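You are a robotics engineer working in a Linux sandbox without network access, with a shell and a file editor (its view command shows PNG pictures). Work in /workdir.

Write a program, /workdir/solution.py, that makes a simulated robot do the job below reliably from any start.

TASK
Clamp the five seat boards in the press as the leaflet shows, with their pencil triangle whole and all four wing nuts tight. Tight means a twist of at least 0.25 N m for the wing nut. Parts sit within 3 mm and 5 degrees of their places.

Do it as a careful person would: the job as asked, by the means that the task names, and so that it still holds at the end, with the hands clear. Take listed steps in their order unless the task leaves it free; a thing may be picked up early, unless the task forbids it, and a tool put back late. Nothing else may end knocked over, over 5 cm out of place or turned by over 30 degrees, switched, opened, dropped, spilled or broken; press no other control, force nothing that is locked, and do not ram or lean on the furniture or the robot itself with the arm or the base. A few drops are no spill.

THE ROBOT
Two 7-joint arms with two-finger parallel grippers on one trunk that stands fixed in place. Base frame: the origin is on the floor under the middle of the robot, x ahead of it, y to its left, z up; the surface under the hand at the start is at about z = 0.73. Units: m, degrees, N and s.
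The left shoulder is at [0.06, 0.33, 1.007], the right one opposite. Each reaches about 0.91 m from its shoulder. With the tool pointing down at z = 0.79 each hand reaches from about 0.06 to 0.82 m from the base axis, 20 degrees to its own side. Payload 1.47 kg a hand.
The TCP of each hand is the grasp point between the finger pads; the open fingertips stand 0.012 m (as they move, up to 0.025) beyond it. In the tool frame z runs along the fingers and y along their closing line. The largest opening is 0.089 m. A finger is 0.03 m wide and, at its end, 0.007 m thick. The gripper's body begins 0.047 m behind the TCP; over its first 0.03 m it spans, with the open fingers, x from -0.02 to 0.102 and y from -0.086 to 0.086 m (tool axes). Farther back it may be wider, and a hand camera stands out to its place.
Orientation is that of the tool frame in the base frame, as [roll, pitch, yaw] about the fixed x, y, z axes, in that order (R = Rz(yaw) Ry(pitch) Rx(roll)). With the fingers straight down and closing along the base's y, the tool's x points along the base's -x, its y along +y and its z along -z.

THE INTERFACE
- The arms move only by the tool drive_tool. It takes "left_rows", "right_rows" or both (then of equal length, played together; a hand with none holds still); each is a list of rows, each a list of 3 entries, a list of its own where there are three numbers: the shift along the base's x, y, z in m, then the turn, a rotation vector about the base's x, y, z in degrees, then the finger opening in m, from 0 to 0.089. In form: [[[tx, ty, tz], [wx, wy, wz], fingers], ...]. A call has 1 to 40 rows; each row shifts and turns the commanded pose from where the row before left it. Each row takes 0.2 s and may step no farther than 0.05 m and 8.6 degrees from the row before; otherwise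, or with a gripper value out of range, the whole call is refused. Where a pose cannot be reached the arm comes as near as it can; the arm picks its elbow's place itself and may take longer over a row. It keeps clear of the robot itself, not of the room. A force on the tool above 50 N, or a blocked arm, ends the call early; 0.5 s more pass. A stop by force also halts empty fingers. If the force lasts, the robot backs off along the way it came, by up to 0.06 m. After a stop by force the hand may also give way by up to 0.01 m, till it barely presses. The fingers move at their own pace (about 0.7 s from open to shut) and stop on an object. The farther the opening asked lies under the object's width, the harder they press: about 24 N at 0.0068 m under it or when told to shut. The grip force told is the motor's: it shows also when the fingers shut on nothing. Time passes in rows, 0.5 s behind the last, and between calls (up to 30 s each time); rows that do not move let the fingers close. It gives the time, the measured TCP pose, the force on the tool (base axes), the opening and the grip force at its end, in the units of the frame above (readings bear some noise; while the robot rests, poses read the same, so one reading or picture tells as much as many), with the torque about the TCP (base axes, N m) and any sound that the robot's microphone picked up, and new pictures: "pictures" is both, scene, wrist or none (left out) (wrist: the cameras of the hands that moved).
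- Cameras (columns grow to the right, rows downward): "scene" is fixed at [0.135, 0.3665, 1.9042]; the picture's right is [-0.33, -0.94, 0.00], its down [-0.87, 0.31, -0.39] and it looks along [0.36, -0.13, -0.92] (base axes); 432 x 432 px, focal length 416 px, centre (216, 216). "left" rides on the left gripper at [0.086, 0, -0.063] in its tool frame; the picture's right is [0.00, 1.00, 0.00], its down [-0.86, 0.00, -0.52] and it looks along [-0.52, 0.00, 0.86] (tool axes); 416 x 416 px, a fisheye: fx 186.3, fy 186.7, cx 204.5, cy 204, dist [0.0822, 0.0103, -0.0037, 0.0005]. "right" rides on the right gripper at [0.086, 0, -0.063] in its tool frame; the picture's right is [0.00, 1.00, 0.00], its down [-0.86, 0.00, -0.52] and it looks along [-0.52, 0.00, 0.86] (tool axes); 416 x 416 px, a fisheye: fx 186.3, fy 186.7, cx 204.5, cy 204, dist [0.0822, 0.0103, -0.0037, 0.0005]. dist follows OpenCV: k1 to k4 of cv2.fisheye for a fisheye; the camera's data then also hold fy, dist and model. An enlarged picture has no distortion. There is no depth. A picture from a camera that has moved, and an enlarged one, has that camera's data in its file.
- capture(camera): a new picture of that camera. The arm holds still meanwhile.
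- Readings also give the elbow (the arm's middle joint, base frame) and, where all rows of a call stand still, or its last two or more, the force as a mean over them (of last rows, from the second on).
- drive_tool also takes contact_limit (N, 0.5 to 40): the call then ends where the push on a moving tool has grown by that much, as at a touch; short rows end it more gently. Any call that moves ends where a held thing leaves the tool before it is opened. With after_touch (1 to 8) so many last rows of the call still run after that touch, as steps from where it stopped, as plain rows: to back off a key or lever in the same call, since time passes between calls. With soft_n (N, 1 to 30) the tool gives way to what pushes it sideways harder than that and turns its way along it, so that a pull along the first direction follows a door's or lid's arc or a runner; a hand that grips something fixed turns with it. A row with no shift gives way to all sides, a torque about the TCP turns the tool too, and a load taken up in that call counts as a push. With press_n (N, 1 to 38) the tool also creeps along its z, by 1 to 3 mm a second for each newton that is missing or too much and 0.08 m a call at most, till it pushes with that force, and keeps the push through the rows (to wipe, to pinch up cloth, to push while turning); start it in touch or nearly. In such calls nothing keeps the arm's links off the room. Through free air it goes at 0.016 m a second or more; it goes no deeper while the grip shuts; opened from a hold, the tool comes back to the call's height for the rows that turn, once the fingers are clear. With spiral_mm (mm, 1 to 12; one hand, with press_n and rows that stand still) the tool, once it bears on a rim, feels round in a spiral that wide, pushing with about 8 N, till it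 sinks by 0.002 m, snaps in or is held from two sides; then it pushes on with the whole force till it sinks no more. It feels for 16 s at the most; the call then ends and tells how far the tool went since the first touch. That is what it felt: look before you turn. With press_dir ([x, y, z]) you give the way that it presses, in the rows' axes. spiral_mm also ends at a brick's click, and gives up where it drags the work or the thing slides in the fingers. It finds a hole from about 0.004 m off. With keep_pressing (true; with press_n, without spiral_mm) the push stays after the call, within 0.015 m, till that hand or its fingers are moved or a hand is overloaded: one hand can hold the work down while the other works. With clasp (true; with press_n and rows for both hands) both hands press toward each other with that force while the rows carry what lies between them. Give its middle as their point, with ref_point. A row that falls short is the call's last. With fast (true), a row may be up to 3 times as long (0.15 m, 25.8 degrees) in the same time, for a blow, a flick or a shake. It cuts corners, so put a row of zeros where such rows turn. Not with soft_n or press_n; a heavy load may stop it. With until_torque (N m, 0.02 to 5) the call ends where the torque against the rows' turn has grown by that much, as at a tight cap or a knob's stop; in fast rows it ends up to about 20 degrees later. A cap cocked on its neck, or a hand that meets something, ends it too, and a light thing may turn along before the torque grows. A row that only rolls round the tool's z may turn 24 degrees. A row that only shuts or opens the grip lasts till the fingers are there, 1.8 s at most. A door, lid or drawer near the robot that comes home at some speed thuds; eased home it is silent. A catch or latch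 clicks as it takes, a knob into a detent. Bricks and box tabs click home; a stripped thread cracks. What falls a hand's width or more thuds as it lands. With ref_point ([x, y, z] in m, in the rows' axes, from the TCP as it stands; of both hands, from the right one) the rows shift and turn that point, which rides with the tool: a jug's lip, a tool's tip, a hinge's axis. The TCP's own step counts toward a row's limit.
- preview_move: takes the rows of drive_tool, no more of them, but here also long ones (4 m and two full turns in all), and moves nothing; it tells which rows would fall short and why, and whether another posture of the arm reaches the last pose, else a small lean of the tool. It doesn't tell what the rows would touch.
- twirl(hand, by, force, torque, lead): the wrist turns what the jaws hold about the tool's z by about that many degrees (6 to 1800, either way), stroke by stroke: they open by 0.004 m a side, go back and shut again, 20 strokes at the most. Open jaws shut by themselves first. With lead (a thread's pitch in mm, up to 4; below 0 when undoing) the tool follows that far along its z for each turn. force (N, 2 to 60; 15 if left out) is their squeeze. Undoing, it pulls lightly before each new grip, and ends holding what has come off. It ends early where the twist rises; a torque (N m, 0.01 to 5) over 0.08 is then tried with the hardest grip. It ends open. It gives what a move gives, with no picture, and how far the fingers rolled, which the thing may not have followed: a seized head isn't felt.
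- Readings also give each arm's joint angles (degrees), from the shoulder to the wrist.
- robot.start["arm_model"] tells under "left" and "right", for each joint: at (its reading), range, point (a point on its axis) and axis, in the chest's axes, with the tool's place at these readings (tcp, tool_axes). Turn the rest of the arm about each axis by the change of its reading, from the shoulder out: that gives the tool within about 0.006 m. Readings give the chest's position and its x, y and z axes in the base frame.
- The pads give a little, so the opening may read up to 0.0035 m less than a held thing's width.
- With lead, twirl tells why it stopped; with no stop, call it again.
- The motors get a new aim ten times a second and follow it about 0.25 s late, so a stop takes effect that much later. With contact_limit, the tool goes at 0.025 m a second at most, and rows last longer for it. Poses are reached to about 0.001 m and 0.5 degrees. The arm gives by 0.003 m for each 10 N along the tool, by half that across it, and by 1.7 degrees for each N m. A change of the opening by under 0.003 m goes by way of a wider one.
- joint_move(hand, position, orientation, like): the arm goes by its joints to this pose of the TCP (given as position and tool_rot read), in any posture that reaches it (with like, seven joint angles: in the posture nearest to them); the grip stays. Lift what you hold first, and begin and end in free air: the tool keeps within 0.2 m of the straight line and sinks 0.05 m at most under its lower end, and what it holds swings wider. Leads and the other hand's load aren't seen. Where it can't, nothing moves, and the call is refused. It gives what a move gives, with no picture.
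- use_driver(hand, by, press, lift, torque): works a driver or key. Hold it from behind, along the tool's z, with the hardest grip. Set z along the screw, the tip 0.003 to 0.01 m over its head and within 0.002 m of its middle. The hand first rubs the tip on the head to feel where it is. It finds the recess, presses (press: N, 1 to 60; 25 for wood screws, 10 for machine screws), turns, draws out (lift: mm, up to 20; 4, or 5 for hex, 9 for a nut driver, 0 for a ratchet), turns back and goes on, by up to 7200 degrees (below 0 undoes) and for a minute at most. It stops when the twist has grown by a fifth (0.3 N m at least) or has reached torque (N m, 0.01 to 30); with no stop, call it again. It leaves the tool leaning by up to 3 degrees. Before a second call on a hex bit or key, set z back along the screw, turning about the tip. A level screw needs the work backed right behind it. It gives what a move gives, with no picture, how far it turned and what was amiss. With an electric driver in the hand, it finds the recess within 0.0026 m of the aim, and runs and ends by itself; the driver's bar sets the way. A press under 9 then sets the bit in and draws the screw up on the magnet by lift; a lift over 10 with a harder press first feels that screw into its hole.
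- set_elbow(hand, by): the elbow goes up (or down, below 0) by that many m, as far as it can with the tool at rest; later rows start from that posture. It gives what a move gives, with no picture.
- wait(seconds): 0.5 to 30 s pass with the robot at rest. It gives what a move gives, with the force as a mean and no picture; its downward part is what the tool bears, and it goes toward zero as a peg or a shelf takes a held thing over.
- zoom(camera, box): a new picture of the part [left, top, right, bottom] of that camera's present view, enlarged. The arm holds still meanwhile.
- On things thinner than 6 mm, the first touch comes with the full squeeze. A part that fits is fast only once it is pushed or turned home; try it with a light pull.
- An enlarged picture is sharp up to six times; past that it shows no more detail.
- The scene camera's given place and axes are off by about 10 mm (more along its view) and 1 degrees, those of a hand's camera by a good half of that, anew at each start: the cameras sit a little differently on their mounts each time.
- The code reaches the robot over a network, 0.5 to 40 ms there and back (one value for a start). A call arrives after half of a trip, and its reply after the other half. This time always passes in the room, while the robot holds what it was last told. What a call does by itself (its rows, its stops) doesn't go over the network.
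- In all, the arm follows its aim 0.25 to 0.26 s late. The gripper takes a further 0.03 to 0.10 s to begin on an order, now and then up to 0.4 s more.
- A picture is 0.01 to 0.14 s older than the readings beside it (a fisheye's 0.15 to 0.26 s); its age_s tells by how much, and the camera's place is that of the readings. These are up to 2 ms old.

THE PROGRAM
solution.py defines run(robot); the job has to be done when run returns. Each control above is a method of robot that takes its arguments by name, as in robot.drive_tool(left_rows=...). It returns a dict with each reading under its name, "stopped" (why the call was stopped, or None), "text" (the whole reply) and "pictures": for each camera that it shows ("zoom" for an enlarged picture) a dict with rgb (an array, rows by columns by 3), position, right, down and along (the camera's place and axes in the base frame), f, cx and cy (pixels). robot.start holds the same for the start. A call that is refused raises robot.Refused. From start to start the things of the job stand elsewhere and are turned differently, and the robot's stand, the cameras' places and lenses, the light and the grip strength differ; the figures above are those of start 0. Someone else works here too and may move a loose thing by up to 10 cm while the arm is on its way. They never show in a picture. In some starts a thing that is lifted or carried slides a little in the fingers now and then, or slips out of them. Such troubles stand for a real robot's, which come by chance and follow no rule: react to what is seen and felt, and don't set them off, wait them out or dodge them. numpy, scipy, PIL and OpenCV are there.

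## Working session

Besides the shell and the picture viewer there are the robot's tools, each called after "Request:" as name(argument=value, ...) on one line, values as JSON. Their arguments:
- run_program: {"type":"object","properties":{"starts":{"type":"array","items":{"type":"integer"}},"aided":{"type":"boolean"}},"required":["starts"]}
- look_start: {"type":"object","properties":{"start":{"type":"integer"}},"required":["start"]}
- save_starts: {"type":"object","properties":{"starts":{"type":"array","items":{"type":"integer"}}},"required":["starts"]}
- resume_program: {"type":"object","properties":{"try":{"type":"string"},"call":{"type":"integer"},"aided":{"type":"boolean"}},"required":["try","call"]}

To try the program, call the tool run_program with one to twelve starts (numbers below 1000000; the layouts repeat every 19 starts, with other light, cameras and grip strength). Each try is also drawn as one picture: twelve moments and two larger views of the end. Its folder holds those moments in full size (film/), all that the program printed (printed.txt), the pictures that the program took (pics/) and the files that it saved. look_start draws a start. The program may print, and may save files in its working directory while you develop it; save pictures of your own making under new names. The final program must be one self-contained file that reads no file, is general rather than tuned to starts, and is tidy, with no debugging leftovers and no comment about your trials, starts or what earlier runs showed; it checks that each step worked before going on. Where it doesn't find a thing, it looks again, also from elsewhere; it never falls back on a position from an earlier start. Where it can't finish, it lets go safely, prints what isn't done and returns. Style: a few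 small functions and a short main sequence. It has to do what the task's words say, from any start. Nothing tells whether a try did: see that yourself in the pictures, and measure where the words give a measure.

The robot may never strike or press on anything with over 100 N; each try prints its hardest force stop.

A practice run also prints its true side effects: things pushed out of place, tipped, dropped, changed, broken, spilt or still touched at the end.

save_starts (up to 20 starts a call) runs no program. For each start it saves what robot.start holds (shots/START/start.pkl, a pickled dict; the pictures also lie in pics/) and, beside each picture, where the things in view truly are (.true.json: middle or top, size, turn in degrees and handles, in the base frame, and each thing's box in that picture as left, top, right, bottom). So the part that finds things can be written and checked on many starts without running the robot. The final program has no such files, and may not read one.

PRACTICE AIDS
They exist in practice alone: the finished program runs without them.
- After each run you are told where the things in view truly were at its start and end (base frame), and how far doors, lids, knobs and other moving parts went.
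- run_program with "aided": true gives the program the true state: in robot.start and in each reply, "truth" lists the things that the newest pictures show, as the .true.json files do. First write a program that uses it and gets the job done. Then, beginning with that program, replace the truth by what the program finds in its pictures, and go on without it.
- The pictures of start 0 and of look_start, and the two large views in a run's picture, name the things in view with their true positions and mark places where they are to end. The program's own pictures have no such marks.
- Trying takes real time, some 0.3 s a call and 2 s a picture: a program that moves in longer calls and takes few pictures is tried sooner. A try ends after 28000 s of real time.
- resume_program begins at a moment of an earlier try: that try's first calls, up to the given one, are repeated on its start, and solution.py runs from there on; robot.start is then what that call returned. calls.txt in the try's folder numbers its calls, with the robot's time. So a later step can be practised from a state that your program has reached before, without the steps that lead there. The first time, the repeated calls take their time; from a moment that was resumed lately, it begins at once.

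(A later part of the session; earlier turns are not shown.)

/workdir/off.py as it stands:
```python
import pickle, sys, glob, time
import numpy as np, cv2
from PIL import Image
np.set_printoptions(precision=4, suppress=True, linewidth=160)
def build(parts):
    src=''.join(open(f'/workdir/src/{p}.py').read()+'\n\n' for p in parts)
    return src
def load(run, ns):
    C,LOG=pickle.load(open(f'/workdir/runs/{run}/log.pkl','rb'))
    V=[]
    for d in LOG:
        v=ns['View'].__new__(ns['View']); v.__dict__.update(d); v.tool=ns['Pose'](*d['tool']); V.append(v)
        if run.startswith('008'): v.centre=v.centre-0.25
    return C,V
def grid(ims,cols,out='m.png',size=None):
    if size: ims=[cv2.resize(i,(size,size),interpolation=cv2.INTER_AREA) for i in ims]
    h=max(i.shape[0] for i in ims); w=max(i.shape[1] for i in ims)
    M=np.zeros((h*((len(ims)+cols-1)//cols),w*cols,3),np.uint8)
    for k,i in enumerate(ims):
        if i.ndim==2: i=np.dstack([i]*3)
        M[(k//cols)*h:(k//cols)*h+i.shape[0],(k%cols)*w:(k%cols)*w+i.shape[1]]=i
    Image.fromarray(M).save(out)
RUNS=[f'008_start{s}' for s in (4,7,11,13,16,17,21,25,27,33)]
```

```bash
cd /workdir && cat src/e_plan.py src/f_work.py
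```

```text
# ---------------------------------------------------------------- choosing grips

Grip = collections.namedtuple("Grip", "cost pose width opening skew")
Plan = collections.namedtuple("Plan", "cost hand part grip goal")


def tip_pose(corner, pitch, opening):
    """The tool, leant about its closing line, with the fingertips' lowest corner at this point."""
    R = turn(Y, -pitch) @ turn(X, 180)
    return Pose(corner + np.copysign(0.016, pitch) * R[:, 0] - fingertip(opening) * R[:, 2], R)


def pad_corner(kind, pitch, depth):
    """Where the pads' lowest corner goes on a part, so that they hold it about its middle."""
    slope, side = np.radians(abs(pitch)), np.copysign(1, pitch)
    if kind is NUT:
        back = 0.016 + 0.01 * slope
        return np.array([-side * back * np.cos(slope), 0,
                         0.0128 + 0.0085 * np.tan(slope) - back * np.sin(slope)])
    return np.array([-side * 0.016 * np.cos(slope) / (1 + abs(pitch) / 10), 0, kind.size[2] - depth])


@functools.cache
def grips(kind):
    """The ways to hold a part, as poses of the tool in the part's frame, cheapest first."""
    length, width = kind.size[:2]
    sides = {0: width, 180: width}
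    shifts, skews, depths = [0], [0], [0.012, 0.007]
    if kind is WASHER:
        sides, depths = dict.fromkeys(range(0, 360, 15), width), [0.0065]
    elif kind is NUT:
        sides, skews, depths = {0: 0.004, 180: 0.004}, [0, 15, -15, 30, -30, 45, -45], [0]
    elif kind is WEDGE:
        sides |= {90: length, 270: length}
        shifts, skews, depths = [0, 0.02, -0.02], [0, 12, -12, 24, -24, 34, -34], [0.018, 0.032]
    else:
        shifts = np.linspace(-1, 1, 11) * (length / 2 - 0.03)
    found = []
    for (side, width), pitch, shift, skew, depth, slack in itertools.product(
            sides.items(), (0, 8, -8, 16, -16, 24, 32, 40, 47, 53, 60, 67), shifts, skews, depths, (0.018, 0.009)):
        spread = kind.size[1] if kind is NUT else width
        opening = spread + slack + 0.04 * abs(np.sin(np.radians(skew)))
        if opening <= WIDE_OPEN + 1e-6 and not (side % 180 and shift):
            cost = abs(pitch) / (30 if length > 0.05 else 15) + abs(shift) / 0.08 + abs(skew) / 8
            cost += 0.3 * (slack < 0.01) + 0.4 * (depth != depths[0]) + 2 * (width > 0.06)
            cost += length / 2 - shift > 0.118 + 0.002 * pitch
            pose = tip_pose(pad_corner(kind, pitch, depth) + shift * X, pitch, width)
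            found.append(Grip(cost, Pose(R=turn(Z, side)) @ pose, width, min(opening, WIDE_OPEN), skew))
    return sorted(found, key=lambda grip: grip.cost)


def tool_at(pose, grip):
    """Where the tool goes to take hold of a part; a skew grip turns the part as it shuts."""
    return (pose @ Pose(R=turn(Z, grip.skew)) if grip.skew else pose) @ grip.pose


def blocked(pose, openings, boxes, margin=0.0025):
    """Which of the boxes the hand would come too near to; the table counts as the last one."""
    hand = [box for opening in openings for box in hand_boxes(pose, opening)]
    body = min(box.corners()[:, 2].min() for box in hand[6:10])
    return np.append(gaps(hand, boxes) < margin, body < TABLE + 0.006)


def twist_cost(hand, pose):
    return abs(wrap(pose.yaw - hand.arm_bearing(pose.p))) / 200


def picks(bench, hand, part, choice, boxes=None):
    """The grips of the choice with which this hand can take the part from where it lies."""
    boxes = bench.boxes(part) if boxes is None else boxes
    for grip in choice:
        pose = tool_at(part.pose, grip)
        if hand.reaches(pose) and not blocked(pose, [grip.opening], boxes).any():
            yield grip


def puts(bench, hand, kind, grip, goals, boxes):
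    """Of the goals, the one to which the hand most easily brings a part in this grip, or None."""
    ways = []
    for goal in goals:
        on_stud = kind is NUT and goal.p[2] > TABLE + 0.01
        poses = [goal.shifted(0.002 * Z) @ spin @ grip.pose for spin in (NUT_STROKE if on_stud else [Pose()])]
        if all(hand.reaches(pose) for pose in poses + [poses[0].shifted(0.03 * Z)]):
            ways.append((twist_cost(hand, poses[len(poses) // 2]), goal, poses))
    for cost, goal, poses in sorted(ways, key=lambda way: way[0]):
        if not any(blocked(pose, [release_opening(kind, grip)], boxes).any() for pose in poses):
            return cost, goal
    return None


NUT_STROKE = [Pose(R=turn(Z, -angle)) for angle in (0, 30, 60)]


def release_opening(kind, grip):
    return min(grip.width + (0.02 if kind is NUT else 0.006), WIDE_OPEN)


def final_grips(bench, kind, goals):
    """For each hand, the square grips that can bring a part to one of these goals and that are
    not much worse than the best."""
    plans, boxes = [], bench.boxes(*bench.loose(kind))
    for grip in grips(kind):
        if plans and grip.cost > plans[0].cost + 0.7:
            break
        if not grip.skew and grip.width < 0.06:
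            for hand in bench.hands:
                way = puts(bench, hand, kind, grip, goals, boxes)
                if way:
                    plans.append(Plan(grip.cost + way[0], hand, None, grip, way[1]))
    return plans


def direct_plan(bench, parts, finals):
    """The cheapest way to take one of the parts straight to its goal, or None."""
    plans = [final._replace(part=part, cost=final.cost + twist_cost(final.hand, part.pose @ final.grip.pose)
                            + 3 * max(final.hand.stretch(part.pose @ final.grip.pose) - 0.6, 0))
             for part in parts for final in finals]
    return next((plan for plan in sorted(plans, key=lambda plan: plan.cost)
                 if any(picks(bench, plan.hand, plan.part, [plan.grip]))), None)


def free_places(bench, part, keep_off=()):
    """Poses on the table where the part would lie well clear of everything, nearest first."""
    boxes = bench.boxes(part) + list(keep_off)
    spots = [np.array([x, y, TABLE]) for x in np.arange(0.3, 0.7, 0.04) for y in np.arange(-0.4, 0.63, 0.04)]
    handy = (part.pose.p + 2 * np.array([0.43, bench.press.p[1], TABLE])) / 3
    for spot in sorted(spots, key=lambda spot: np.linalg.norm(spot - handy)):
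        poses = [flat(*spot, yaw) for yaw in range(0, 360, 30)]
        poses = [pose for pose in poses if (bench.has_room(part.kind.box(pose).corners()).all()
                                            and gaps([part.kind.box(pose)], boxes).min() > 0.028)]
        if poses:
            yield poses


def relay_plan(bench, part, finals=None, keep_off=()):
    """A way to set the part down elsewhere, such that one of the final grips can take it on."""
    firsts = sorted(((hand, grip) for hand in bench.hands
                     for grip in itertools.islice(picks(bench, hand, part, grips(part.kind)), 8)),
                    key=lambda first: first[1].cost + twist_cost(first[0], tool_at(part.pose, first[1])))
    boxes, stand_in = bench.boxes(part), Part(part.kind, part.pose)
    for poses in free_places(bench, part, keep_off) if firsts else ():
        plans = []
        for pose in poses:
            stand_in.pose = pose
            onward = [final.cost + twist_cost(final.hand, pose @ final.grip.pose) for final in finals or ()
                      if final.hand.stretch(pose @ final.grip.pose) < ARM_SPAN - 0.02
                      and any(picks(bench, final.hand, stand_in, [final.grip], boxes))]
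            for hand, grip in firsts if onward or not finals else ():
                way = puts(bench, hand, part.kind, grip, [pose], boxes)
                if way:
                    plans.append(Plan(grip.cost + way[0] + min(onward, default=0), hand, part, grip, pose))
                    break
        if plans:
            return min(plans, key=lambda plan: plan.cost)
    return None
# ---------------------------------------------------------------- taking and setting down

class Hold:
    """A part in a hand. `held` is the part's pose in the tool's frame."""

    def __init__(self, bench, plan):
        self.bench, self.hand, self.part, self.grip = bench, plan.hand, plan.part, plan.grip
        self.held = plan.grip.pose.inverse()

    @property
    def pose(self):
        return self.hand.pose @ self.held

    def tool_for(self, pose):
        return pose @ self.held.inverse()

    def holds(self):
        return self.grip.width * 0.5 < self.hand.width < self.grip.width + 0.004

    def check(self):
        if not self.holds():
            raise Trouble(f"the {self.part.kind.name} is not in the fingers")

    def take(self):
        bench, hand, part, grip = self.bench, self.hand, self.part, self.grip
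        bench.handled = part
        bench.use(hand)
        travel(bench, hand, within_reach(hand, tool_at(part.pose, grip).shifted(0.05 * Z)), grip.opening)
        if not sighted(bench, hand, part, 0.008):
            raise Trouble(f"the {part.kind.name} is not where it was")
        goal = tool_at(part.pose, grip)
        hand.settle(goal.shifted(0.02 * Z))
        if not hand.feel(goal, limit=4) and hand.pose.p[2] > goal.p[2] + 0.003:
            raise Trouble(f"something is in the way of the {part.kind.name}")
        before = part.pose
        if not sighted(bench, hand, part, 0.004) or np.linalg.norm(part.pose.p - before.p) > 0.003:
            raise Trouble(f"the {part.kind.name} has moved")
        if not hand.stopped and np.linalg.norm(tool_at(part.pose, grip).p - hand.pose.p) > 0.0015:
            hand.settle(tool_at(part.pose, grip), 0.0015)
        hand.fingers(0)
        self.check()
        spin = turn_between(part.pose.R, self.pose.R)[2]
        across = hand.pose.R[:, 1] * (1, 1, 0)
        part.pose = part.pose.turned(turn(Z, spin), part.pose.p)
        part.pose = part.pose.shifted(across * ((self.pose.p - part.pose.p) @ across))
        self.held, bench.hold = hand.pose.inverse() @ part.pose, self

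    def look(self):
        """See whether the part has slid in the fingers, and note how it sits now."""
        self.check()
        hand, kind = self.hand, self.part.kind
        pinch, down = (fingertip(hand.width) - 0.005) * Z, unit(-Z @ hand.pose.R * (1, 0, 1))

        def sitting(n):
            slid = n[0] * down + n[1] * np.cross(Y, down)
            return hand.pose @ self.held.turned(turn(Y, n[2]), pinch).shifted(slid)

        views = close_ups(hand, kind, self.pose, 0.016)
        pose, score = locate(views, kind, sitting, (0.012, 0.0015, min(15, 1.5 / kind.size[0])))
        moved = np.concatenate([Edges(view, kind.shape, self.pose, 0.001).shift(pose) for view in views])
        seen = hand.pose.inverse() @ pose
        log('   in hand', round(score, 2), mm(pose.p - self.pose.p), turn_between(self.held.R, seen.R).round(2), 'moved', mm(np.abs(moved).max()), flush_fit('hand'))
        if score > SEEN and np.abs(moved).max() > 0.001:
            self.held = hand.pose.inverse() @ pose

    def bring(self, pose, above=0.02):
        """Carry the part over this pose, see how it sits, and bring it exactly there."""
        travel(self.bench, self.hand, self.tool_for(pose.shifted(above * Z)), None, self.part, self.held)
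        if self.part.kind is not NUT:
            self.look()
        self.hand.settle(self.tool_for(pose))

    def lower(self, goal, limit, step=0.003):
        """Lower the part till it touches. Returns how far above the goal it is then."""
        self.hand.feel(self.tool_for(goal.shifted(-0.003 * Z)), limit=limit, step=step)
        self.check()
        log('   lowered', mm(self.pose.p - goal.p), self.hand.force)
        return self.pose.p[2] - goal.p[2]

    def release(self):
        self.part.pose, self.bench.hold = flat(*self.pose.p, self.pose.yaw), None
        self.hand.fingers(release_opening(self.part.kind, self.grip))
        self.hand.move(within_reach(self.hand, self.hand.pose.shifted(0.03 * Z)))


def set_down(hold, goal):
    hold.bring(goal.shifted(0.008 * Z))
    if hold.lower(goal, 3) > 0.006:
        raise Trouble(f"something lies under the {hold.part.kind.name}")
    hold.release()
    hold.part.pose = flat(*hold.part.pose.p[:2], TABLE, hold.part.pose.yaw)
    if not sighted(hold.bench, hold.hand, hold.part):
        raise Trouble(f"the {hold.part.kind.name} does not lie as it was set down")


def fingertips_at(bench, corner, headings, boxes, opening=0.0, along=(0, 0, 0), first=None):
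    """A hand and an easy pose of it with the fingertips' lowest corner at this point."""
    hands = sorted(bench.hands, key=lambda hand: (hand is not first, np.linalg.norm(hand.shoulder - corner)))
    for pitches in ((0, 8, 16), (24, 32, 40, 47, 53, 58)):
        for hand, pitch in itertools.product(hands, pitches):
            for heading in headings(hand):
                back = 0.016 / (1 + pitch / 10) * X
                pose = flat(*corner, heading) @ tip_pose(-back, pitch, opening)
                ways = [pose, pose.shifted(along), pose.shifted(0.02 * Z)]
                if all(hand.reaches(way) and not blocked(way, [opening], boxes, 0.001).any() for way in ways):
                    return hand, pose
    return None


def drag_plan(bench, part, boxes):
    """A hand, a pose on top of the part and a pull that draws it towards that hand's shoulder."""
    shoulder = min((hand.shoulder for hand in bench.hands), key=lambda p: np.linalg.norm(p - part.pose.p))
    pull = 0.05 * unit((shoulder - part.pose.p) * (1, 1, 0))
    room = np.maximum(part.kind.size / 2 - 0.012, 0) * (0.5, 1, 0)
    for step in np.arange(0, 0.06, 0.006):
        spot = part.pose(np.clip(step * unit(pull) @ part.pose.R, -room, room) + part.kind.size[2] * Z)
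        way = fingertips_at(bench, spot, lambda hand: [hand.arm_bearing(spot)], boxes, 0.0, pull)
        if way:
            return *way, pull
    return None


def drag(bench, part, hand, pose, pull):
    """Draw a part that lies too far off to be gripped nearer, with the fingertips on its top."""
    bench.handled = part
    bench.use(hand)
    travel(bench, hand, within_reach(hand, pose.shifted(0.04 * Z)), 0.0)
    before = part.pose
    if not sighted(bench, hand, part, 0.008):
        raise Trouble(f"the {part.kind.name} is not where it was")
    pose = pose.shifted(part.pose.p - before.p)
    hand.move(pose.shifted(0.008 * Z))
    hand.feel(pose.shifted(-0.004 * Z), limit=2, step=0.002)
    log('   touch', mm(hand.pose.p - pose.p), hand.force)
    hand.drive([hand.pose] * 3 + hand.route(hand.pose.shifted(pull), step=0.006), press_n=7, press_dir=[0, 0, -1])
    log('   dragged', mm(hand.pose.p - pose.p), hand.force)
    hand.shift(0.04 * Z)
    part.pose = part.pose.shifted(pull)
    if not sighted(bench, hand, part, 0.015):
        raise Trouble(f"the {part.kind.name} did not come along")


def relay(bench, plan):
    hold = Hold(bench, plan)
    hold.take()
    set_down(hold, plan.goal)


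def bring_nearer(bench, part, finals, keep_off=(), depth=0):
    """Make one move that brings a part closer to being gripped. Returns whether there was one."""
    plan = relay_plan(bench, part, finals, keep_off)
    if plan:
        log('RELAY', desc(plan), show(plan.goal))
        relay(bench, plan)
        return True
    standing = bench.boxes(*bench.loose())
    others = [other for other in bench.loose() if other is not part]
    needed = [box for hand in bench.hands
              for grip in itertools.islice(picks(bench, hand, part, grips(part.kind), standing), 1)
              for box in hand_boxes(tool_at(part.pose, grip), grip.opening)]
    way = None if needed else drag_plan(bench, part, standing)
    if way:
        needed = [box for s in (0, 0.5, 1) for box in hand_boxes(way[1].shifted(s * way[2]), 0.0)
                  + [part.kind.box(part.pose.shifted(s * way[2]))]]
    if not needed:
        return False
    blockers = [other for other in others if gaps(needed, [other.box])[0] < 0.005]
    if blockers:
        return depth < 3 and any(bring_nearer(bench, other, None, [*keep_off, *needed], depth + 1)
                                 for other in blockers)
    if way:
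        log('DRAG', part.kind.name, show(part.pose), mm(way[2]), np.degrees(np.arccos(-way[1].R[2, 2])).round())
        drag(bench, part, *way)
    return bool(way)


def fetch(bench, kind, goals):
    """Get a part of this kind into a hand that can bring it to one of the goals."""
    finals = final_grips(bench, kind, goals)
    for _ in range(8):
        if not bench.loose(kind):
            find_parts(bench, [kind])
        plan = direct_plan(bench, bench.loose(kind), finals)
        if plan:
            log('TAKE', desc(plan), show(plan.goal))
            hold = Hold(bench, plan)
            hold.take()
            return hold, plan.goal
        nearest = sorted(bench.loose(kind), key=lambda part: min(
            np.linalg.norm(part.pose.p - hand.shoulder) for hand in bench.hands))
        if not any(bring_nearer(bench, part, finals) for part in nearest):
            break
    raise Trouble(f"no {kind.name} is found within reach")
```

```bash
cd /workdir && cat src/g_steps.py src/z_dev.py src/x_main.py
```

```text
# ---------------------------------------------------------------- the steps of the leaflet

def press_for(bench, hand, pose):
    """A pose at the press, as this hand's own camera places the press."""
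    return hand.press @ bench.press.inverse() @ pose


def put_in(bench, kind, goals, way_in):
    """Fetch a part, put it at one of the goals in the given way, and see that it is there."""
    hold, goal = fetch(bench, kind, goals)
    goal = press_for(bench, hold.hand, goal)
    for _ in range(3):
        if way_in(hold, goal):
            hold.release()
            hold.part.pose = goal
            if not sighted(bench, hold.hand, hold.part, 0.005):
                raise Trouble(f"the {kind.name} is not seen in its place")
            return hold.hand, hold.part
        hold.check()
    raise Trouble(f"the {kind.name} does not go into its place")


def into_tray(hold, goal):
    """Dip the board's near end into the tray, draw it to the wall, and lower the far end."""
    goal = goal @ Pose(-0.0012 * X)
    tilted = goal.turned(turn(-goal.R[:, 1], 4), goal(-0.11 * X)).shifted(0.003 * Z)
    hold.bring(tilted.shifted(0.007 * X + 0.014 * Z))
    way = [tilted.shifted(0.007 * X), tilted, goal.shifted(0.003 * Z)]
    return hold.hand.feel(*map(hold.tool_for, way), limit=18, step=0.003) and hold.lower(goal, 5) < 0.0035


def into_gap(hold, goal):
    hold.bring(goal.shifted(0.024 * Z))
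    return hold.lower(goal, 15, 0.002) < 0.002


def over_stud(hold, goal):
    """Lower the part's hole over the stud, feeling round for it if the part bears on the tip."""
    hold.bring(goal.shifted((TABLE + STUD_TOP + 0.006 - goal.p[2]) * Z))
    if hold.lower(goal, 4) < 0.004:
        return True
    hold.hand.drive([hold.hand.pose] * 3, press_n=8, press_dir=[0, 0, -1], spiral_mm=4)
    log('   spiral', mm(hold.pose.p - goal.p), hold.hand.force)
    return hold.lower(hold.pose.shifted((goal.p[2] - hold.pose.p[2]) * Z), 6) < 0.004


def board_home(bench, kind):
    return bench.press @ flat(0, TRAY[1] / 2 - sum(BOARD_WIDTHS[:BOARDS.index(kind)]) - kind.size[1] / 2, FLOOR)


def lay_board(bench, kind):
    gap = 0.016 if kind is BOARDS[-1] else 0.024
    close_gap(bench, *put_in(bench, kind, [board_home(bench, kind) @ Pose(-gap * Y)], into_tray))


def close_gap(bench, hand, part):
    """Push a board in the tray to the left, against the wall or the board before it."""
    home, width = board_home(bench, part.kind), part.kind.size[1]
    left = home.R[:, 1]
    for _ in range(3):
        gap = -home.inverse()(part.pose.p)[1]
        log('   gap', mm(home.inverse()(part.pose.p)))
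        if gap < 0.0012:
            part.placed = True
            return
        height = RIM - FLOOR + 0.002 if part.kind is BOARDS[-1] else 0.005
        push = (gap + 0.005) * left
        hand, pose = fingertips_at(bench, home((0, -gap - width / 2 - 0.021, height)),
                                   lambda hand: [home.yaw - 90 * hand.side], bench.boxes(part), 0, push, hand)
        bench.use(hand)
        travel(bench, hand, pose.shifted(0.02 * Z), 0.0)
        hand.feel(pose, pose.shifted(push + 0.004 * left), limit=6, step=0.003)
        log('   pushed', mm(hand.pose.p - pose.p - push), hand.force)
        part.pose = home.shifted(min((hand.pose.p - pose.p) @ left - gap - 0.006, 0) * left)
        hand.shift(-0.003 * left)
        travel(bench, hand, within_reach(hand, Pose(home((0, -0.06, 0.11)), hand.pose.R)), 0.07)
        if not sighted(bench, hand, part, 0.005):
            break
    raise Trouble(f"{part.kind.name} does not slide home")


def set_wedge(bench):
    goals = [bench.press @ flat(0, (WEDGE.size[1] - TRAY[1]) / 2, FLOOR, yaw) for yaw in (0, 180)]
    put_in(bench, WEDGE, goals, into_gap)[1].placed = True


def lay_bar(bench, x):
    goals = [bench.press @ flat(x, 0, FLOOR + 0.02, yaw) for yaw in (90, -90)]
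    put_in(bench, BAR, goals, over_stud)[1].placed = True


def lay_washer(bench, stud):
    goals = [bench.press @ flat(*stud, FLOOR + 0.046, yaw) for yaw in range(0, 360, 10)]
    put_in(bench, WASHER, goals, over_stud)[1].placed = True


# ---------------------------------------------------------------- the wing nuts

def screwed(pose, stud, degrees):
    """The pose, turned clockwise about the stud and lowered as the thread leads."""
    return pose.turned(turn(Z, -degrees), stud).shifted(-degrees / 360 * PITCH * Z)


def wring(hand, stud, degrees, step, **options):
    """Turn the tool about the stud, as far as the arm can follow. Returns how far it went."""
    before = hand.heading
    poses = (screwed(hand.pose, stud, angle) for angle in range(step, degrees + 1, step))
    hand.drive(list(itertools.takewhile(hand.reaches, poses)), **options)
    log('   wring', degrees, round(before - hand.heading, 1), 'twist', round(twist(hand, stud), 3), hand.torque, hand.force, hand.width, mm(hand.pose.p - stud))
    return before - hand.heading


def twist(hand, stud):
    """The torque with which the hand turns the nut on this stud."""
    return hand.torque[2] + np.cross(hand.pose.p - stud, hand.force)[2]


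def start_nut(bench, stud):
    """Turn a wing nut on to the stud till it holds against a light pull."""
    goals = [bench.press @ flat(*stud, STUD_TOP, yaw) for yaw in range(0, 360, 10)]
    hold, goal = fetch(bench, NUT, goals)
    hand, nut, goal = hold.hand, hold.part, press_for(bench, hold.hand, goal)
    hold.bring(goal.shifted(0.01 * Z), 0.005)
    for _ in range(3):
        hold.lower(goal.shifted(-0.002 * Z), 2.5, 0.002)
        hand.drive([hand.pose] * 3, press_n=6, press_dir=[0, 0, -1], spiral_mm=3)
        log('   spiral', mm(hold.pose.p - goal.p), hand.force, hand.stopped)
        wring(hand, goal.p, 50, 5, press_n=4, press_dir=[0, 0, -1])
        seated = hand.pose
        hand.feel(seated.shifted(0.006 * Z), limit=12, step=0.002)
        log('   pull', mm(hold.pose.p - goal.p), mm(hand.pose.p - seated.p), hand.force)
        hold.check()
        if hand.pose.p[2] < seated.p[2] + 0.0012:
            nut.pose = flat(*goal.p[:2], goal.p[2] - 0.0025, hold.pose.yaw)
            nut.placed, nut.hand, bench.hold = True, hand, None
            hand.fingers(CLEAR_OF_WINGS)
            return nut
        hand.settle(hold.tool_for(goal.shifted(0.008 * Z)))
    raise Trouble("the wing nut does not take the thread")


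def astride(bench, nut, spare):
    """Put the open fingers astride a nut's wings, leaning the hand only as its reach demands.
    Returns that pose of the tool and how far the wrist can turn the nut from there."""
    hand = nut.hand
    arm = hand.arm_bearing(nut.pose.p)
    ahead = 30 + wrap(nut.pose.yaw - arm - 30, 180)
    for lean in range(0, 36, 2):
        R = tool_axes(arm + ahead, turn(Z, arm) @ (0, -lean, 0))
        height = 0.0168 + 0.0085 * np.tan(np.radians(lean))
        pose = Pose(nut.pose.p + height * Z - (fingertip(0.01) - 0.004) * R[:, 2], R)
        if hand.stretch(pose) < ARM_SPAN - spare:
            break
    if np.linalg.norm(hand.pose.p - pose.p) > 0.02:
        bench.use(hand)
        travel(bench, hand, pose.shifted(0.02 * Z), CLEAR_OF_WINGS)
    if np.linalg.norm(hand.pose.p - pose.p) > 0.003 or np.linalg.norm(turn_between(hand.pose.R, pose.R)) > 5:
        hand.settle(pose)
    return pose, min(ahead + 90, 180)


def rolls(pose, degrees):
    return [pose @ Pose(R=turn(Z, angle)) for angle in np.linspace(0, degrees, int(abs(degrees) / 23) + 2)[1:]]


def run_down(bench, nut):
    """Spin a nut nearly down to its washer, half a turn at a time, in a loose grip."""
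    hand, play = nut.hand, 14
    while (left := (nut.pose.p[2] - TABLE - NUT_SEAT) / PITCH * 360 - 60) > 1:
        start, room = astride(bench, nut, 0.008)
        stroke = min(left, room)
        forth = rolls(start, stroke + play)
        back = rolls(forth[-1], -180 - play) if stroke < left else []
        openings = [CLEAR_OF_WINGS] + [0.011] * (len(forth) + 3) + [CLEAR_OF_WINGS] * 20
        if not hand.drive([start] * 2 + forth + forth[-1:] * 3 + back + back[-1:], openings):
            raise Trouble(f"the {hand.name} hand was stopped: {hand.stopped}")
        nut.pose = screwed(nut.pose, nut.pose.p, stroke)
    hand.shift(0.03 * Z)
    if not sighted(bench, hand, Part(NUT, nut.pose), 0.002, nut):
        log('NUT NOT SEEN')


def screw_on(bench, stud):
    run_down(bench, start_nut(bench, stud))


def tighten(bench, nut):
    """Turn a nut on by a quarter turn at most. Returns whether it was tight already."""
    hand, stud = nut.hand, nut.pose.p
    hand.settle(astride(bench, nut, 0.03)[0], 0.001)
    hand.fingers(0)
    log('   clamp', hand.width, hand.force, hand.torque)
    if not 0.002 < hand.width < 0.012:
        raise Trouble("the wing nut is not between the fingers")
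    turned = wring(hand, stud, 90, 3, until_torque=float(max(TIGHT - twist(hand, stud), 0.12)))
    tight = bool(hand.stopped) and turned < 15
    nut.pose = screwed(nut.pose, stud, turned)
    hand.fingers(CLEAR_OF_WINGS)
    return tight


def tighten_all(bench):
    """Go round the nuts till four in a row are tight, so that the bars come down level."""
    nuts = sorted((part for part in bench.parts if part.kind is NUT), key=lambda nut: nut.hand.name)
    in_a_row = 0
    for nut in nuts * 10:
        in_a_row = in_a_row + 1 if tighten(bench, nut) else 0
        if in_a_row == len(nuts):
            return
    raise Trouble("the wing nuts do not get tight")
# ---- development hooks
import pickle, time, traceback, os
np.set_printoptions(precision=4, suppress=True, linewidth=200)
DEV = dict(calls=0, clock=0, truth={}, bench=None, views=[])
LOGF = open('log.txt', 'w'); JOINTS = open('joints.txt', 'w')
def log(*a):
    print(f"[{DEV['calls']} {DEV['clock']:.0f}s]", *a, file=LOGF, flush=True)
class Spy:
    def __init__(self, robot):
        self.r = robot; self.start = robot.start; self.Refused = robot.Refused
    def __getattr__(self, name):
        f = getattr(self.r, name)
        def call(**k):
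            out = f(**k); DEV['calls'] += 1; DEV['clock'] = out.get('clock', DEV['clock'])
            T = out.get('truth')
            if T: DEV['last'] = T['things'] if isinstance(T, dict) else T
            if out.get('stopped'): log('   stop:', out['stopped'][:90].replace('the force on the tool changed by as much as was asked', 'touch'))
            if name in ('drive_tool', 'joint_move'):
                h = k.get('hand') or ('left' if 'left_rows' in k else 'right')
                print(DEV['calls'], h, out[h + '_position'], out[h + '_tool_rot'], out[h + '_joint angles'], out[h + '_width'], file=JOINTS, flush=True)
                for line in out['text'].split('\n'):
                    if 'out of reach' in line or 'sound' in line or 'heard' in line: log('   NOTE', line[:200])
            for key in out:
                if 'sound' in key and out[key]: log('   sound:', out[key])
            return out
        return call
def mm(v): return np.round(np.asarray(v) * 1000, 1).tolist()
def show(p): return f"{mm(p.p)} yaw {p.yaw:.1f} tilt {np.degrees(np.arccos(min(1, abs(p.R[2, 2])))):.1f}"
def drawn(v, shape, pose, boxes=()):
    im = v.rgb.copy()
    e = pose(shape.edges(pose.inverse()(v.eye))); e = e[v.sees(e, boxes).all(1)]
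    for a, b in v.project(e):
        cv2.line(im, tuple(((a * .75 + b * .25) * 16).astype(int)), tuple(((a * .25 + b * .75) * 16).astype(int)), (255, 0, 255), 1, cv2.LINE_AA, 4)
    return im
def save_fit(tag, views, kind, pose, score, boxes=()):
    os.makedirs('fits', exist_ok=True)
    im = np.hstack([drawn(v, kind.shape, pose, boxes) for v in views])
    cv2.imwrite(f"fits/{DEV['calls']:04d}_{tag}_{kind.name.replace(' ', '')}_{score:.2f}.jpg", im[..., ::-1])
def hook(name, after):
    f = globals()[name]
    def g(*a, **k):
        out = f(*a, **k); after(out, *a, **k); return out
    globals()[name] = g
def _located(out, views, kind, model, spans, boxes=()):
    DEV['views'].append((DEV['calls'], views, kind, out, boxes))
hook('locate', _located)
def flush_fit(tag):
    if DEV['views']:
        c, views, kind, out, boxes = max([v for v in DEV['views'] if v[2] is DEV['views'][-1][2]], key=lambda v: v[3][1])
        save_fit(tag, views, kind, *out, boxes); DEV['views'].clear()
        return f'{kind.name} {out[1]:.2f} {show(out[0])}'
hook('examine', lambda out, bench, hand, kind, pose: log('examine', flush_fit('ex')))
hook('sighted', lambda out, bench, hand, part, *a, **k: log('sighted', out, flush_fit('si')))
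hook('calibrate', lambda out, bench, hand, press: log('calibrate', hand.name, round(out, 2), show(hand.press), mm(hand.mount)))
hook('survey', lambda out, bench, hand, spot, heading=0: log('survey', hand.name, spot, heading, len(bench.parts)))
def dump(bench, name):
    state = dict(parts=[(p.kind.name, p.pose.p, p.pose.R, p.placed) for p in bench.parts],
                 fixtures=[(b.pose.p, b.pose.R, b.half) for b in bench.fixtures], press=(bench.press.p, bench.press.R),
                 hands=[(h.mount, h.press.p, h.press.R, h.shoulder, h.lens.__dict__ | dict(tool=(h.lens.tool.p, h.lens.tool.R))) for h in bench.hands], calls=DEV['calls'])
    os.makedirs('state', exist_ok=True); pickle.dump(state, open(f'state/{name}.pkl', 'wb'))
def desc(p):
    g = p.grip
    return f"{p.part.kind.name} {p.hand.name} pitch {np.degrees(np.arcsin(g.pose.R[2,0])):.0f} at {mm(g.pose.p)} open {g.opening:.3f} skew {g.skew} from {show(p.part.pose)}"
def restore(robot, path):
    s = pickle.load(open(path, 'rb')); start = dict(robot.start)
    first = pickle.load(open('/workdir/shots/0/start.pkl', 'rb'))
    start['arm_model'] = first['arm_model']; start['pictures'] = first['pictures']; start.setdefault('chest position', first['chest position'])
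    spy = Spy(robot); spy.start = start
    b = Bench(spy); DEV['calls'] = s['calls']; b.press = Pose(*s['press'])
    b.fixtures = [Box(Pose(p, R), -h, h) for p, R, h in s['fixtures']]
    kinds = {k.name: k for k in STOCK}
    for n, p, R, placed in s['parts']:
        b.parts.append(Part(kinds[n], Pose(p, R))); b.parts[-1].placed = placed
    for h, (m, p, R, sh, lens) in zip(b.hands, s['hands']):
        h.mount, h.press, h.shoulder = m, Pose(p, R), sh
        h.lens.__dict__.update(lens); h.lens.tool = Pose(*lens['tool']); h.opening = min(h.width, WIDE_OPEN)
    return b
START = int(os.getcwd().split('start')[-1].split('/')[0]) if 'start' in os.getcwd() else 0
RNG = np.random.default_rng(START)
_drive = Hand.drive
def dropping_drive(self, poses, openings=None, **options):
    if DEV.get('drop') is not None and self.opening == 0 and DEV['bench'].hold and len(poses) > 12 and not options:
        k = max(3, int(DEV.pop('drop') * len(poses)))
        w = self.width + 0.005
        _drive(self, poses[:k + 1], [0] * (k - 1) + [w] * 2)
        _drive(self, [self.pose] * 3, [0] * 3)
        self.stopped = 'the held thing left the tool (forced)'; log('FORCED DROP', show(DEV['bench'].hold.pose))
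        return False
    return _drive(self, poses, openings, **options)
Hand.drive = dropping_drive

def record(bench, part, near):
    hand = min(bench.hands, key=lambda hand: np.linalg.norm(hand.shoulder - near.p))
    spot = np.array([*near.p[:2], TABLE + 0.02]); views = []; truth = {}
    half = 0.09 + part.kind.size[0] / 2
    for heading in (-110, 0, 110):
        views.append(look_at(bench, hand, spot, heading, 0.24 + 0.35 * part.kind.size[0], 25))
        truth.update({tuple(t['centre']): t for t in DEV.get('last', [])})
        views.append(hand.zoom(circle(half, spot, 12)))
    os.makedirs('drops', exist_ok=True); dump(bench, f"drop{DEV['calls']}")
    pickle.dump(dict(kind=part.kind.name, near=(near.p, near.R), truth=list(truth.values()), state=f"drop{DEV['calls']}",
                     views=[v.__dict__ | dict(tool=(v.tool.p, v.tool.R)) for v in views]), open(f"drops/{DEV['calls']:04d}.pkl", 'wb'))
    cv2.imwrite(f"drops/{DEV['calls']:04d}.jpg", np.hstack([v.rgb for v in views[1::2]])[..., ::-1])

def recover(bench):
    hold, part = bench.hold, bench.handled
    if hold and hold.holds():
        raise RuntimeError('still holding')
    bench.hold = None
    near = hold.pose if hold else part.pose
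    bench.parts.remove(part)
    for hand in bench.hands:
        if hand.opening < WIDE_OPEN:
            hand.fingers(min(hand.width + 0.01, WIDE_OPEN))
            hand.move(within_reach(hand, hand.pose.shifted(0.07 * Z)))
    if hold: record(bench, part, near)
    hand = min(bench.hands, key=lambda h: np.linalg.norm(h.shoulder - near.p))
    survey(bench, hand, near.p)
    return not any(bench.missing(k) for k in STOCK)


def run(robot):
    bench = DEV['bench'] = Bench(Spy(robot))
    first_drop = {100: 1, 101: 3, 102: 4, 103: 6, 104: 7, 105: 8}.get(START, 99)
    try:
        get_bearings(bench)
        find_parts(bench, STOCK)
        steps = [(lay_board, kind) for kind in BOARDS] + [(set_wedge,)] + [(lay_bar, x) for x in (0.075, -0.075)] + [(lay_washer, s) for s in STUDS] + [(screw_on, s) for s in STUDS] + [(tighten_all,)]
        for k, (step, *args) in enumerate(steps):
            dump(bench, f'step{k}'); log('STEP', k, step.__name__)
            if k >= first_drop:
                if k == 16 or first_drop + 1 < k < 5: continue
                DEV['drop'] = RNG.uniform(0.55, 1.0)
            for attempt in range(3):
                try:
                    step(bench, *args)
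                    break
                except Trouble as e:
                    log('TROUBLE', e, traceback.format_exc().split('\n')[-8:])
                    if k < first_drop: print('T', k, str(e)[:70])
                    if bench.hold is None and not any(w in str(e) for w in ('not where', 'has moved')) and k < first_drop: return
                    n = len(bench.parts); bench_missing = Bench.missing
                    ok = recover(bench)
                    if k >= first_drop: break
                    if not ok: print('lost'); return
            else:
                return
        dump(bench, 'step17')
        for hand in bench.hands: park(bench, hand)
        print('done', DEV['clock'])
    except Exception as e:
        log(traceback.format_exc()); print('ERR', e)
```

View /workdir/start0/pics/000_scene.png

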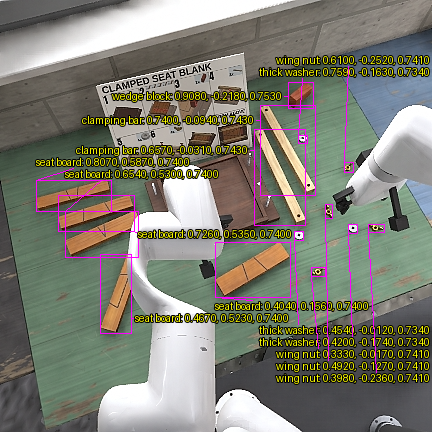

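```bash
cd /workdir && ls runs | tail -20; ls runs/020_start34; cat tr.sh lg.sh fitm.py t_way.py; nproc; free -g; tail -40 runs/020_start34/log.txt
```

```text
016_start14
016_start18
016_start3
016_start6
016_start9
017_start3
018_start3
019_start3
020_start100
020_start101
020_start102
020_start103
020_start104
020_start105
020_start19
020_start20
020_start23
020_start29
020_start34
020_start46
calls.txt
film
film.png
fits
joints.txt
log.txt
pics
printed.txt
solution.py
state
#!/bin/bash
# tr.sh run nBefore : lines before each TROUBLE
grep -v -E "examine|UNWIND|   ->" runs/$1/log.txt | grep -B${2:-5} -E "TROUBLE|Error|Trouble:" | sed 's/ tilt 0.0//g; s/stopped in row \([0-9]*\) ([a-z]* hand): /r\1 /; s/; the commanded.*//; s/\(TROUBLE[^[]*\)\[.*/\1/' | cut -c1-${3:-190}
#!/bin/bash
# lg.sh run_start fromstep tail
sed -n "/STEP $2 /,\$p" runs/$1/log.txt | grep -v -E "examine|survey" | sed 's/ tilt 0.0//g; s/stopped in row \([0-9]*\) ([a-z]* hand): /r\1 /; s/; the commanded.*//; s/the torque.*/torque/' | cut -c1-${4:-150} | tail -n $3
import cv2, glob, sys, numpy as np
args=[a for a in sys.argv[1:] if ':' in a]; S=float(([a for a in sys.argv[1:] if ':' not in a] or [0.75])[0])
tiles=[]
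for a in args:
    f=glob.glob(f'runs/{a.split(":")[0]}/fits/{int(a.split(":")[1]):04d}*')[0]; im=cv2.imread(f)
    for k in range(im.shape[1]//416):
        t=cv2.resize(im[:,416*k:416*k+416],None,fx=S,fy=S,interpolation=cv2.INTER_AREA)
        if k==0: cv2.putText(t,a.split('start')[1]+' '+f.split('_')[-1][:-4],(3,14),0,.5,(255,255,255),2)
        tiles.append(t)
n=int(1260/tiles[0].shape[1])
while len(tiles)%n: tiles.append(tiles[0]*0)
cv2.imwrite('m.png',np.vstack([np.hstack(tiles[k:k+n]) for k in range(0,len(tiles),n)]))
from off import *
import types
exec(build(['a_base','b_shapes','c_map','d_bench','e_plan','f_work']))
src=open('src/z_dev.py').read(); exec(src.replace("open('log.txt', 'w')","open('/dev/null','w')").replace('joints.txt','/dev/null'))
class R: Refused=Exception
def bench_of(path):
    r=R(); r.start=pickle.load(open('shots/0/start.pkl','rb')); return restore(r,path)
def plot(b,ways,out):
    im=np.full((500,750,3),255,np.uint8)
    px=lambda P:np.stack([(0.85-P[...,1])*500,(1.1-P[...,0])*500],-1).astype(np.int32)
    for box in b.boxes(): cv2.polylines(im,[cv2.convexHull(px(box.corners()))],True,(0,0,0))
    for kind,held,way in ways:
        for k,p in enumerate(way[::3]): 
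            z=(p@held).p[2]-TABLE; cv2.polylines(im,[cv2.convexHull(px(kind.box(p@held).corners()))],True,(int(np.clip(z*2500,0,255)),0,255-int(np.clip(z*2500,0,255))))
    return im
if __name__=='__main__':
  ims=[]
  for run in ('012_start0','012_start12'):
    b=bench_of(f'runs/{run}/state/step0.pkl')
    for kind,goals in ((BOARDS[0],[b.press@flat(0,0.077,FLOOR)]),(BAR,[b.press@flat(0.075,0,STUD_TOP+0.02,y) for y in (90,-90)]),(WASHER,[b.press@flat(*STUDS[0],STUD_TOP+0.02,y) for y in range(0,360,30)])):
        plan=direct_plan(b,b.loose(kind),final_grips(b,kind,goals)); h=plan.hand
        h.pose=tool_at(plan.part.pose,plan.grip); h.width=plan.grip.width; h.opening=0; h.heading=h.arm_bearing(h.pose.p)+wrap(h.pose.yaw-h.arm_bearing(h.pose.p))
        got=[]; h.move=lambda *g,step=0.045: got.extend(h.route(*g,step=step))
        t=time.time(); held=plan.grip.pose.inverse(); travel(b,h,plan.goal.shifted(0.04*Z*(kind in BOARDS))@plan.grip.pose,None,plan.part,held)
        print(kind.name,h.name,len(got),round(time.time()-t,1)); ims.append(plot(b,[(kind,held,got)],''))
  grid([ims[k] for k in (0,3,1,4,2,5)],2)
2
               total        used        free      shared  buff/cache   available
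Mem:               3           0           3           0           0           3
Swap:              0           0           0
[129 133s] examine washer 0.03 [667.2, -609.0, 730.0] yaw -4.9 tilt 0.0
[130 133s] examine washer 0.00 [607.8, -608.5, 730.0] yaw 3.1 tilt 0.0
[131 133s] examine washer 0.00 [642.1, -608.9, 730.0] yaw -7.9 tilt 0.0
[131 133s] survey right (0.8200000000000001, -0.32) 80 14
[134 138s] sighted True wing nut 0.88 [322.9, -150.8, 730.0] yaw 124.6 tilt 0.0
[135 138s] sighted True washer 1.00 [317.5, -45.4, 730.0] yaw -37.2 tilt 0.0
[136 138s] examine wing nut 0.88 [423.0, 32.7, 730.0] yaw 122.3 tilt 0.0
[136 138s] survey right (0.44, -0.010000000000000002) 80 15
[140 147s] sighted True board 5 0.93 [600.9, 472.2, 730.0] yaw 100.5 tilt 0.0
[141 147s] sighted True board 4 1.00 [729.9, 457.7, 730.0] yaw -80.3 tilt 0.0
[142 147s] sighted True board 2 1.00 [819.4, 497.1, 730.0] yaw -80.2 tilt 0.0
[142 147s] survey left (0.72, 0.56) -80 15
[145 150s] sighted True board 5 1.00 [601.4, 472.9, 730.0] yaw 100.5 tilt 0.0
[146 150s] sighted True board 1 0.99 [453.5, 482.3, 730.0] yaw -57.2 tilt 0.0
[147 150s] examine washer 0.26 [111.8, 311.8, 730.0] yaw 8.2 tilt 0.0
[147 150s] survey left (0.41000000000000003, 0.45999999999999996) -80 15
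[151 156s] sighted True wing nut 0.95 [324.6, -150.2, 730.0] yaw 124.6 tilt 0.0
[152 156s] sighted True wing nut 0.86 [558.8, -209.9, 730.0] yaw 61.9 tilt 0.0
[153 156s] examine washer 1.00 [643.6, -342.1, 730.0] yaw -14.5 tilt 0.0
[153 156s] survey right (0.41000000000000003, -0.24000000000000002) -80 16
[153 156s] STEP 0 lay_board
[153 156s] TAKE board 1 left pitch 0 at [0.0, 0.0, 30.7] open 0.066 skew 0 from [453.5, 482.3, 730.0] yaw -57.2 tilt 0.0 [645.1, 223.6, 752.0] yaw 0.1 tilt 0.0
[158 163s] sighted True board 1 1.00 [453.4, 482.4, 730.0] yaw -57.2 tilt 0.0
[163 167s] sighted True board 1 1.00 [453.3, 482.5, 730.0] yaw -57.2 tilt 0.0
[170 179s]    in hand 0.98 [0.5, 0.0, 0.1] [ 0.   -0.06  0.  ] moved 0.5 board 1 0.98 [650.4, 225.4, 796.9] yaw 0.1 tilt 3.9
[173 185s]    stop: stopped in row 3 (left hand): touch; the c
[173 185s]    lowered [0.5, -0.4, 0.1] [ 0.3 -0.1 -0.2]
[178 187s] sighted True board 1 0.87 [645.1, 223.0, 752.0] yaw 0.6 tilt 0.0
[178 187s]    gap [-0.0, -24.5, 0.0]
[180 196s]    pushed [2.0, 1.5, 0.6] [ 1.2 -3.2  0. ]
[186 200s] sighted True board 1 0.89 [645.5, 248.4, 752.0] yaw 0.2 tilt 0.0
[186 200s]    gap [0.5, 0.9, 0.0]
[186 200s] STEP 1 lay_board
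[186 200s] DRAG board 2 [819.4, 497.1, 730.0] yaw -80.2 tilt 0.0 [-48.8, -10.7, 0.0] 16.0
[190 204s] sighted True board 2 1.00 [819.1, 497.0, 730.0] yaw -80.3 tilt 0.0
[192 207s]    stop: stopped in row 7 (left hand): touch; the c
[192 207s]    touch [-0.0, 0.5, -0.4] [-1.3  0.3 -0.9]
[193 210s]    dragged [-44.7, -9.2, -0.4] [1.8 1.  7.5]
[197 212s] sighted True board 2 0.84 [774.7, 488.7, 730.0] yaw -82.8 tilt 0.0
[197 212s] TROUBLE no board 2 is found within reach ['                      ~~~~~~^^^^^^^^^^^^^^^^^^^^^^^^^^^^^^^^^^^^^^^^^^^^^^^^^^^^^^^^^^^^^^^^^^^^', '  File "solution.py", line 1308, in put_in', '    hold, goal = fetch(bench, kind, goals)', '                 ~~~~~^^^^^^^^^^^^^^^^^^^^', '  File "solution.py", line 1296, in fetch', '    raise Trouble(f"no {kind.name} is found within reach")', '<run_path>.Trouble: no board 2 is found within reach', '']
```

```bash
cd /workdir && grep -h "sighted False" runs/01[2-9]*/log.txt runs/020*/log.txt | sed 's/.*False //; s/ \[.*//' | sort | tr '\n' ';'; echo; grep -h "sighted True" runs/01[2-9]*/log.txt runs/020*/log.txt | sed 's/.*True //; s/ \[.*//' | awk '{print $NF}' | sort | awk '{b=int($1*20)/20; c[b]++} END{for(k in c) print k, c[k]}' | sort | tr '\n' ';'; echo; ./tr.sh 020_start23 7 220; n=$(grep TAKE runs/020_start23/log.txt | tail -1 | sed 's/\[\([0-9]*\) .*/\1/'); awk -v n=$n '$1>=n' runs/020_start23/joints.txt | cut -c1-170; echo; ./tr.sh 020_start100 4 220 | tail -8; tail -4 runs/020_start100/joints.txt
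```

```text
bar 0.00;bar 0.00;bar 0.00;bar 0.05;bar 0.18;bar 0.54;bar 0.59;board 1 0.03;board 1 0.07;board 1 0.31;board 1 0.31;board 1 0.41;board 1 0.45;board 1 0.50;board 1 0.51;board 1 0.52;board 1 0.53;board 1 0.54;board 2 0.00;board 2 0.00;board 2 0.23;board 2 0.28;board 2 0.41;board 2 0.54;board 2 0.58;board 2 0.62;board 3 0.00;board 3 0.00;board 3 0.27;board 3 0.42;board 4 0.00;board 5 0.00;board 5 0.00;board 5 0.64;washer 0.23;washer 0.33;washer 0.52;washer 0.60;washer 0.65;wedge 0.00;wedge 0.24;wedge 0.36;wing nut 0.00;wing nut 0.00;wing nut 0.00;wing nut 0.00;wing nut 0.00;wing nut 0.00;wing nut 0.05;wing nut 0.57;wing nut 0.59;wing nut 0.60;wing nut 0.60;wing nut 0.61;wing nut 0.61;wing nut 0.61;wing nut 0.65;
0.55 3;0.6 3;0.65 22;0.7 102;0.75 198;0.8 176;0.85 217;0.9 140;0.95 144;1 1424;
[330 416s] sighted True bar 0.90 [655.8, -247.0, 730.0] yaw -0.1
[333 434s]    NOTE right hand out of reach, approached as far as the arm can: row 35 (row 35: the arm is stretched; short by 0.009 m and 2.0 degrees)
[334 435s]    NOTE right hand out of reach, approached as far as the arm can: row 1 (row 1: the arm is stretched; short by 0.01 m and 5.0 degrees)
[336 435s]    in hand 0.92 [3.2, 3.6, -9.8] [-0.   -0.16  0.  ] moved 4.5 bar 0.92 [647.1, 63.3, 818.5] yaw 49.1 tilt 0.4
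[337 436s]    NOTE right hand out of reach, approached as far as the arm can: row 1 (row 1: the arm is stretched; short by 0.011 m and 6.0 degrees)
[338 436s]    NOTE right hand out of reach, approached as far as the arm can: row 1 (row 1: the arm is stretched; short by 0.011 m and 5.0 degrees)
[339 437s]    NOTE right hand out of reach, approached as far as the arm can: row 1 (row 1: the arm is stretched; short by 0.011 m and 5.0 degrees)
[339 437s] TROUBLE the right hand falls short of its goal 
--
    hold.bring(goal.shifted((TABLE + STUD_TOP + 0.006 - goal.p[2]) * Z))
    ~~~~~~~~~~^^^^^^^^^^^^^^^^^^^^^^^^^^^^^^^^^^^^^^^^^^^^^^^^^^^^^^^^^^
  File "solution.py", line 1174, in bring
    self.hand.settle(self.tool_for(pose))
    ~~~~~~~~~~~~~~~~^^^^^^^^^^^^^^^^^^^^^
  File "solution.py", line 298, in settle
    raise Trouble(f"the {self.name} hand falls short of its goal")
<run_path>.Trouble: the right hand falls short of its goal

During handling of the above exception, another exception occurred:

Traceback (most recent call last):
  File "solution.py", line 1655, in run
    ok = recover(bench)
  File "solution.py", line 1620, in recover
    raise RuntimeError('still holding')
RuntimeError: still holding
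323 right [0.6456, -0.0631, 0.84] [-180.0, 0.0, 0.1] [13.4, 42.4, 15.6, 78.7, -12.0, 60.6, 31.0] 0.0354
324 right [0.6557, -0.2485, 0.8233] [-179.9, -32.0, -0.2] [11.2, 24.8, -7.2, 123.5, -34.2, 0.0, 39.9] 0.0477
327 right [0.6535, -0.2469, 0.7927] [180.0, -32.0, -0.2] [16.6, 29.5, -13.3, 123.2, -35.1, -4.9, 42.8] 0.0477
328 right [0.6542, -0.2471, 0.7735] [-180.0, -32.0, -0.3] [18.8, 32.8, -15.8, 122.5, -34.6, -7.6, 43.6] 0.0477
331 right [0.6541, -0.2472, 0.7735] [-180.0, -32.0, -0.3] [18.7, 32.8, -15.8, 122.5, -34.6, -7.6, 43.6] 0.03
332 right [0.3955, -0.2193, 0.801] [-180.0, -31.7, 59.9] [12.9, 13.4, -27.0, 151.4, -97.9, -36.5, 30.5] 0.03
333 right [0.6419, 0.0596, 0.8714] [179.7, -32.1, 48.8] [39.6, 69.5, -46.8, 33.3, -117.9, -60.1, 141.6] 0.03
334 right [0.6427, 0.0586, 0.8718] [179.7, -31.9, 49.3] [37.6, 71.7, -47.7, 27.8, -117.4, -62.0, 143.5] 0.03
337 right [0.6426, 0.0588, 0.8716] [179.7, -32.0, 49.8] [37.4, 71.8, -47.5, 27.6, -117.2, -62.1, 143.0] 0.03
338 right [0.6425, 0.0575, 0.8717] [-179.9, -31.9, 49.4] [38.9, 73.1, -57.1, 29.0, -107.1, -64.5, 141.0] 0.03
339 right [0.6421, 0.058, 0.8709] [180.0, -31.9, 50.0] [39.5, 74.0, -61.6, 29.2, -102.3, -65.7, 139.8] 0.03

    raise Trouble(f"the {self.name} hand was stopped: {self.stopped}")
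<run_path>.Trouble: the right hand was stopped: the held thing left the tool (forced)
--
    hand.move(within_reach(hand, hand.pose.shifted(0.07 * Z)))
    ~~~~~~~~~^^^^^^^^^^^^^^^^^^^^^^^^^^^^^^^^^^^^^^^^^^^^^^^^^
  File "solution.py", line 285, in move
    raise Trouble(f"the {self.name} hand was stopped: {self.stopped}")
<run_path>.Trouble: the right hand was stopped: r2 the arm was blocked (arm near the robot's body)
215 right [0.4205, -0.159, 0.808] [180.0, -40.2, 56.9] [-72.3, 37.6, 86.8, 165.1, 23.2, -17.1, -76.7] 0.0853
216 right [0.4205, -0.1596, 0.8077] [180.0, -40.1, 56.9] [-72.4, 37.7, 86.7, 165.1, 23.1, -17.1, -76.8] 0.0
217 right [0.4205, -0.1596, 0.8077] [180.0, -40.1, 56.9] [-72.4, 37.7, 86.7, 165.1, 23.1, -17.1, -76.8] 0.0098
218 right [0.4209, -0.1595, 0.8082] [180.0, -40.1, 57.0] [-72.6, 37.5, 86.9, 165.2, 22.6, -16.9, -76.3] 0.0098
```

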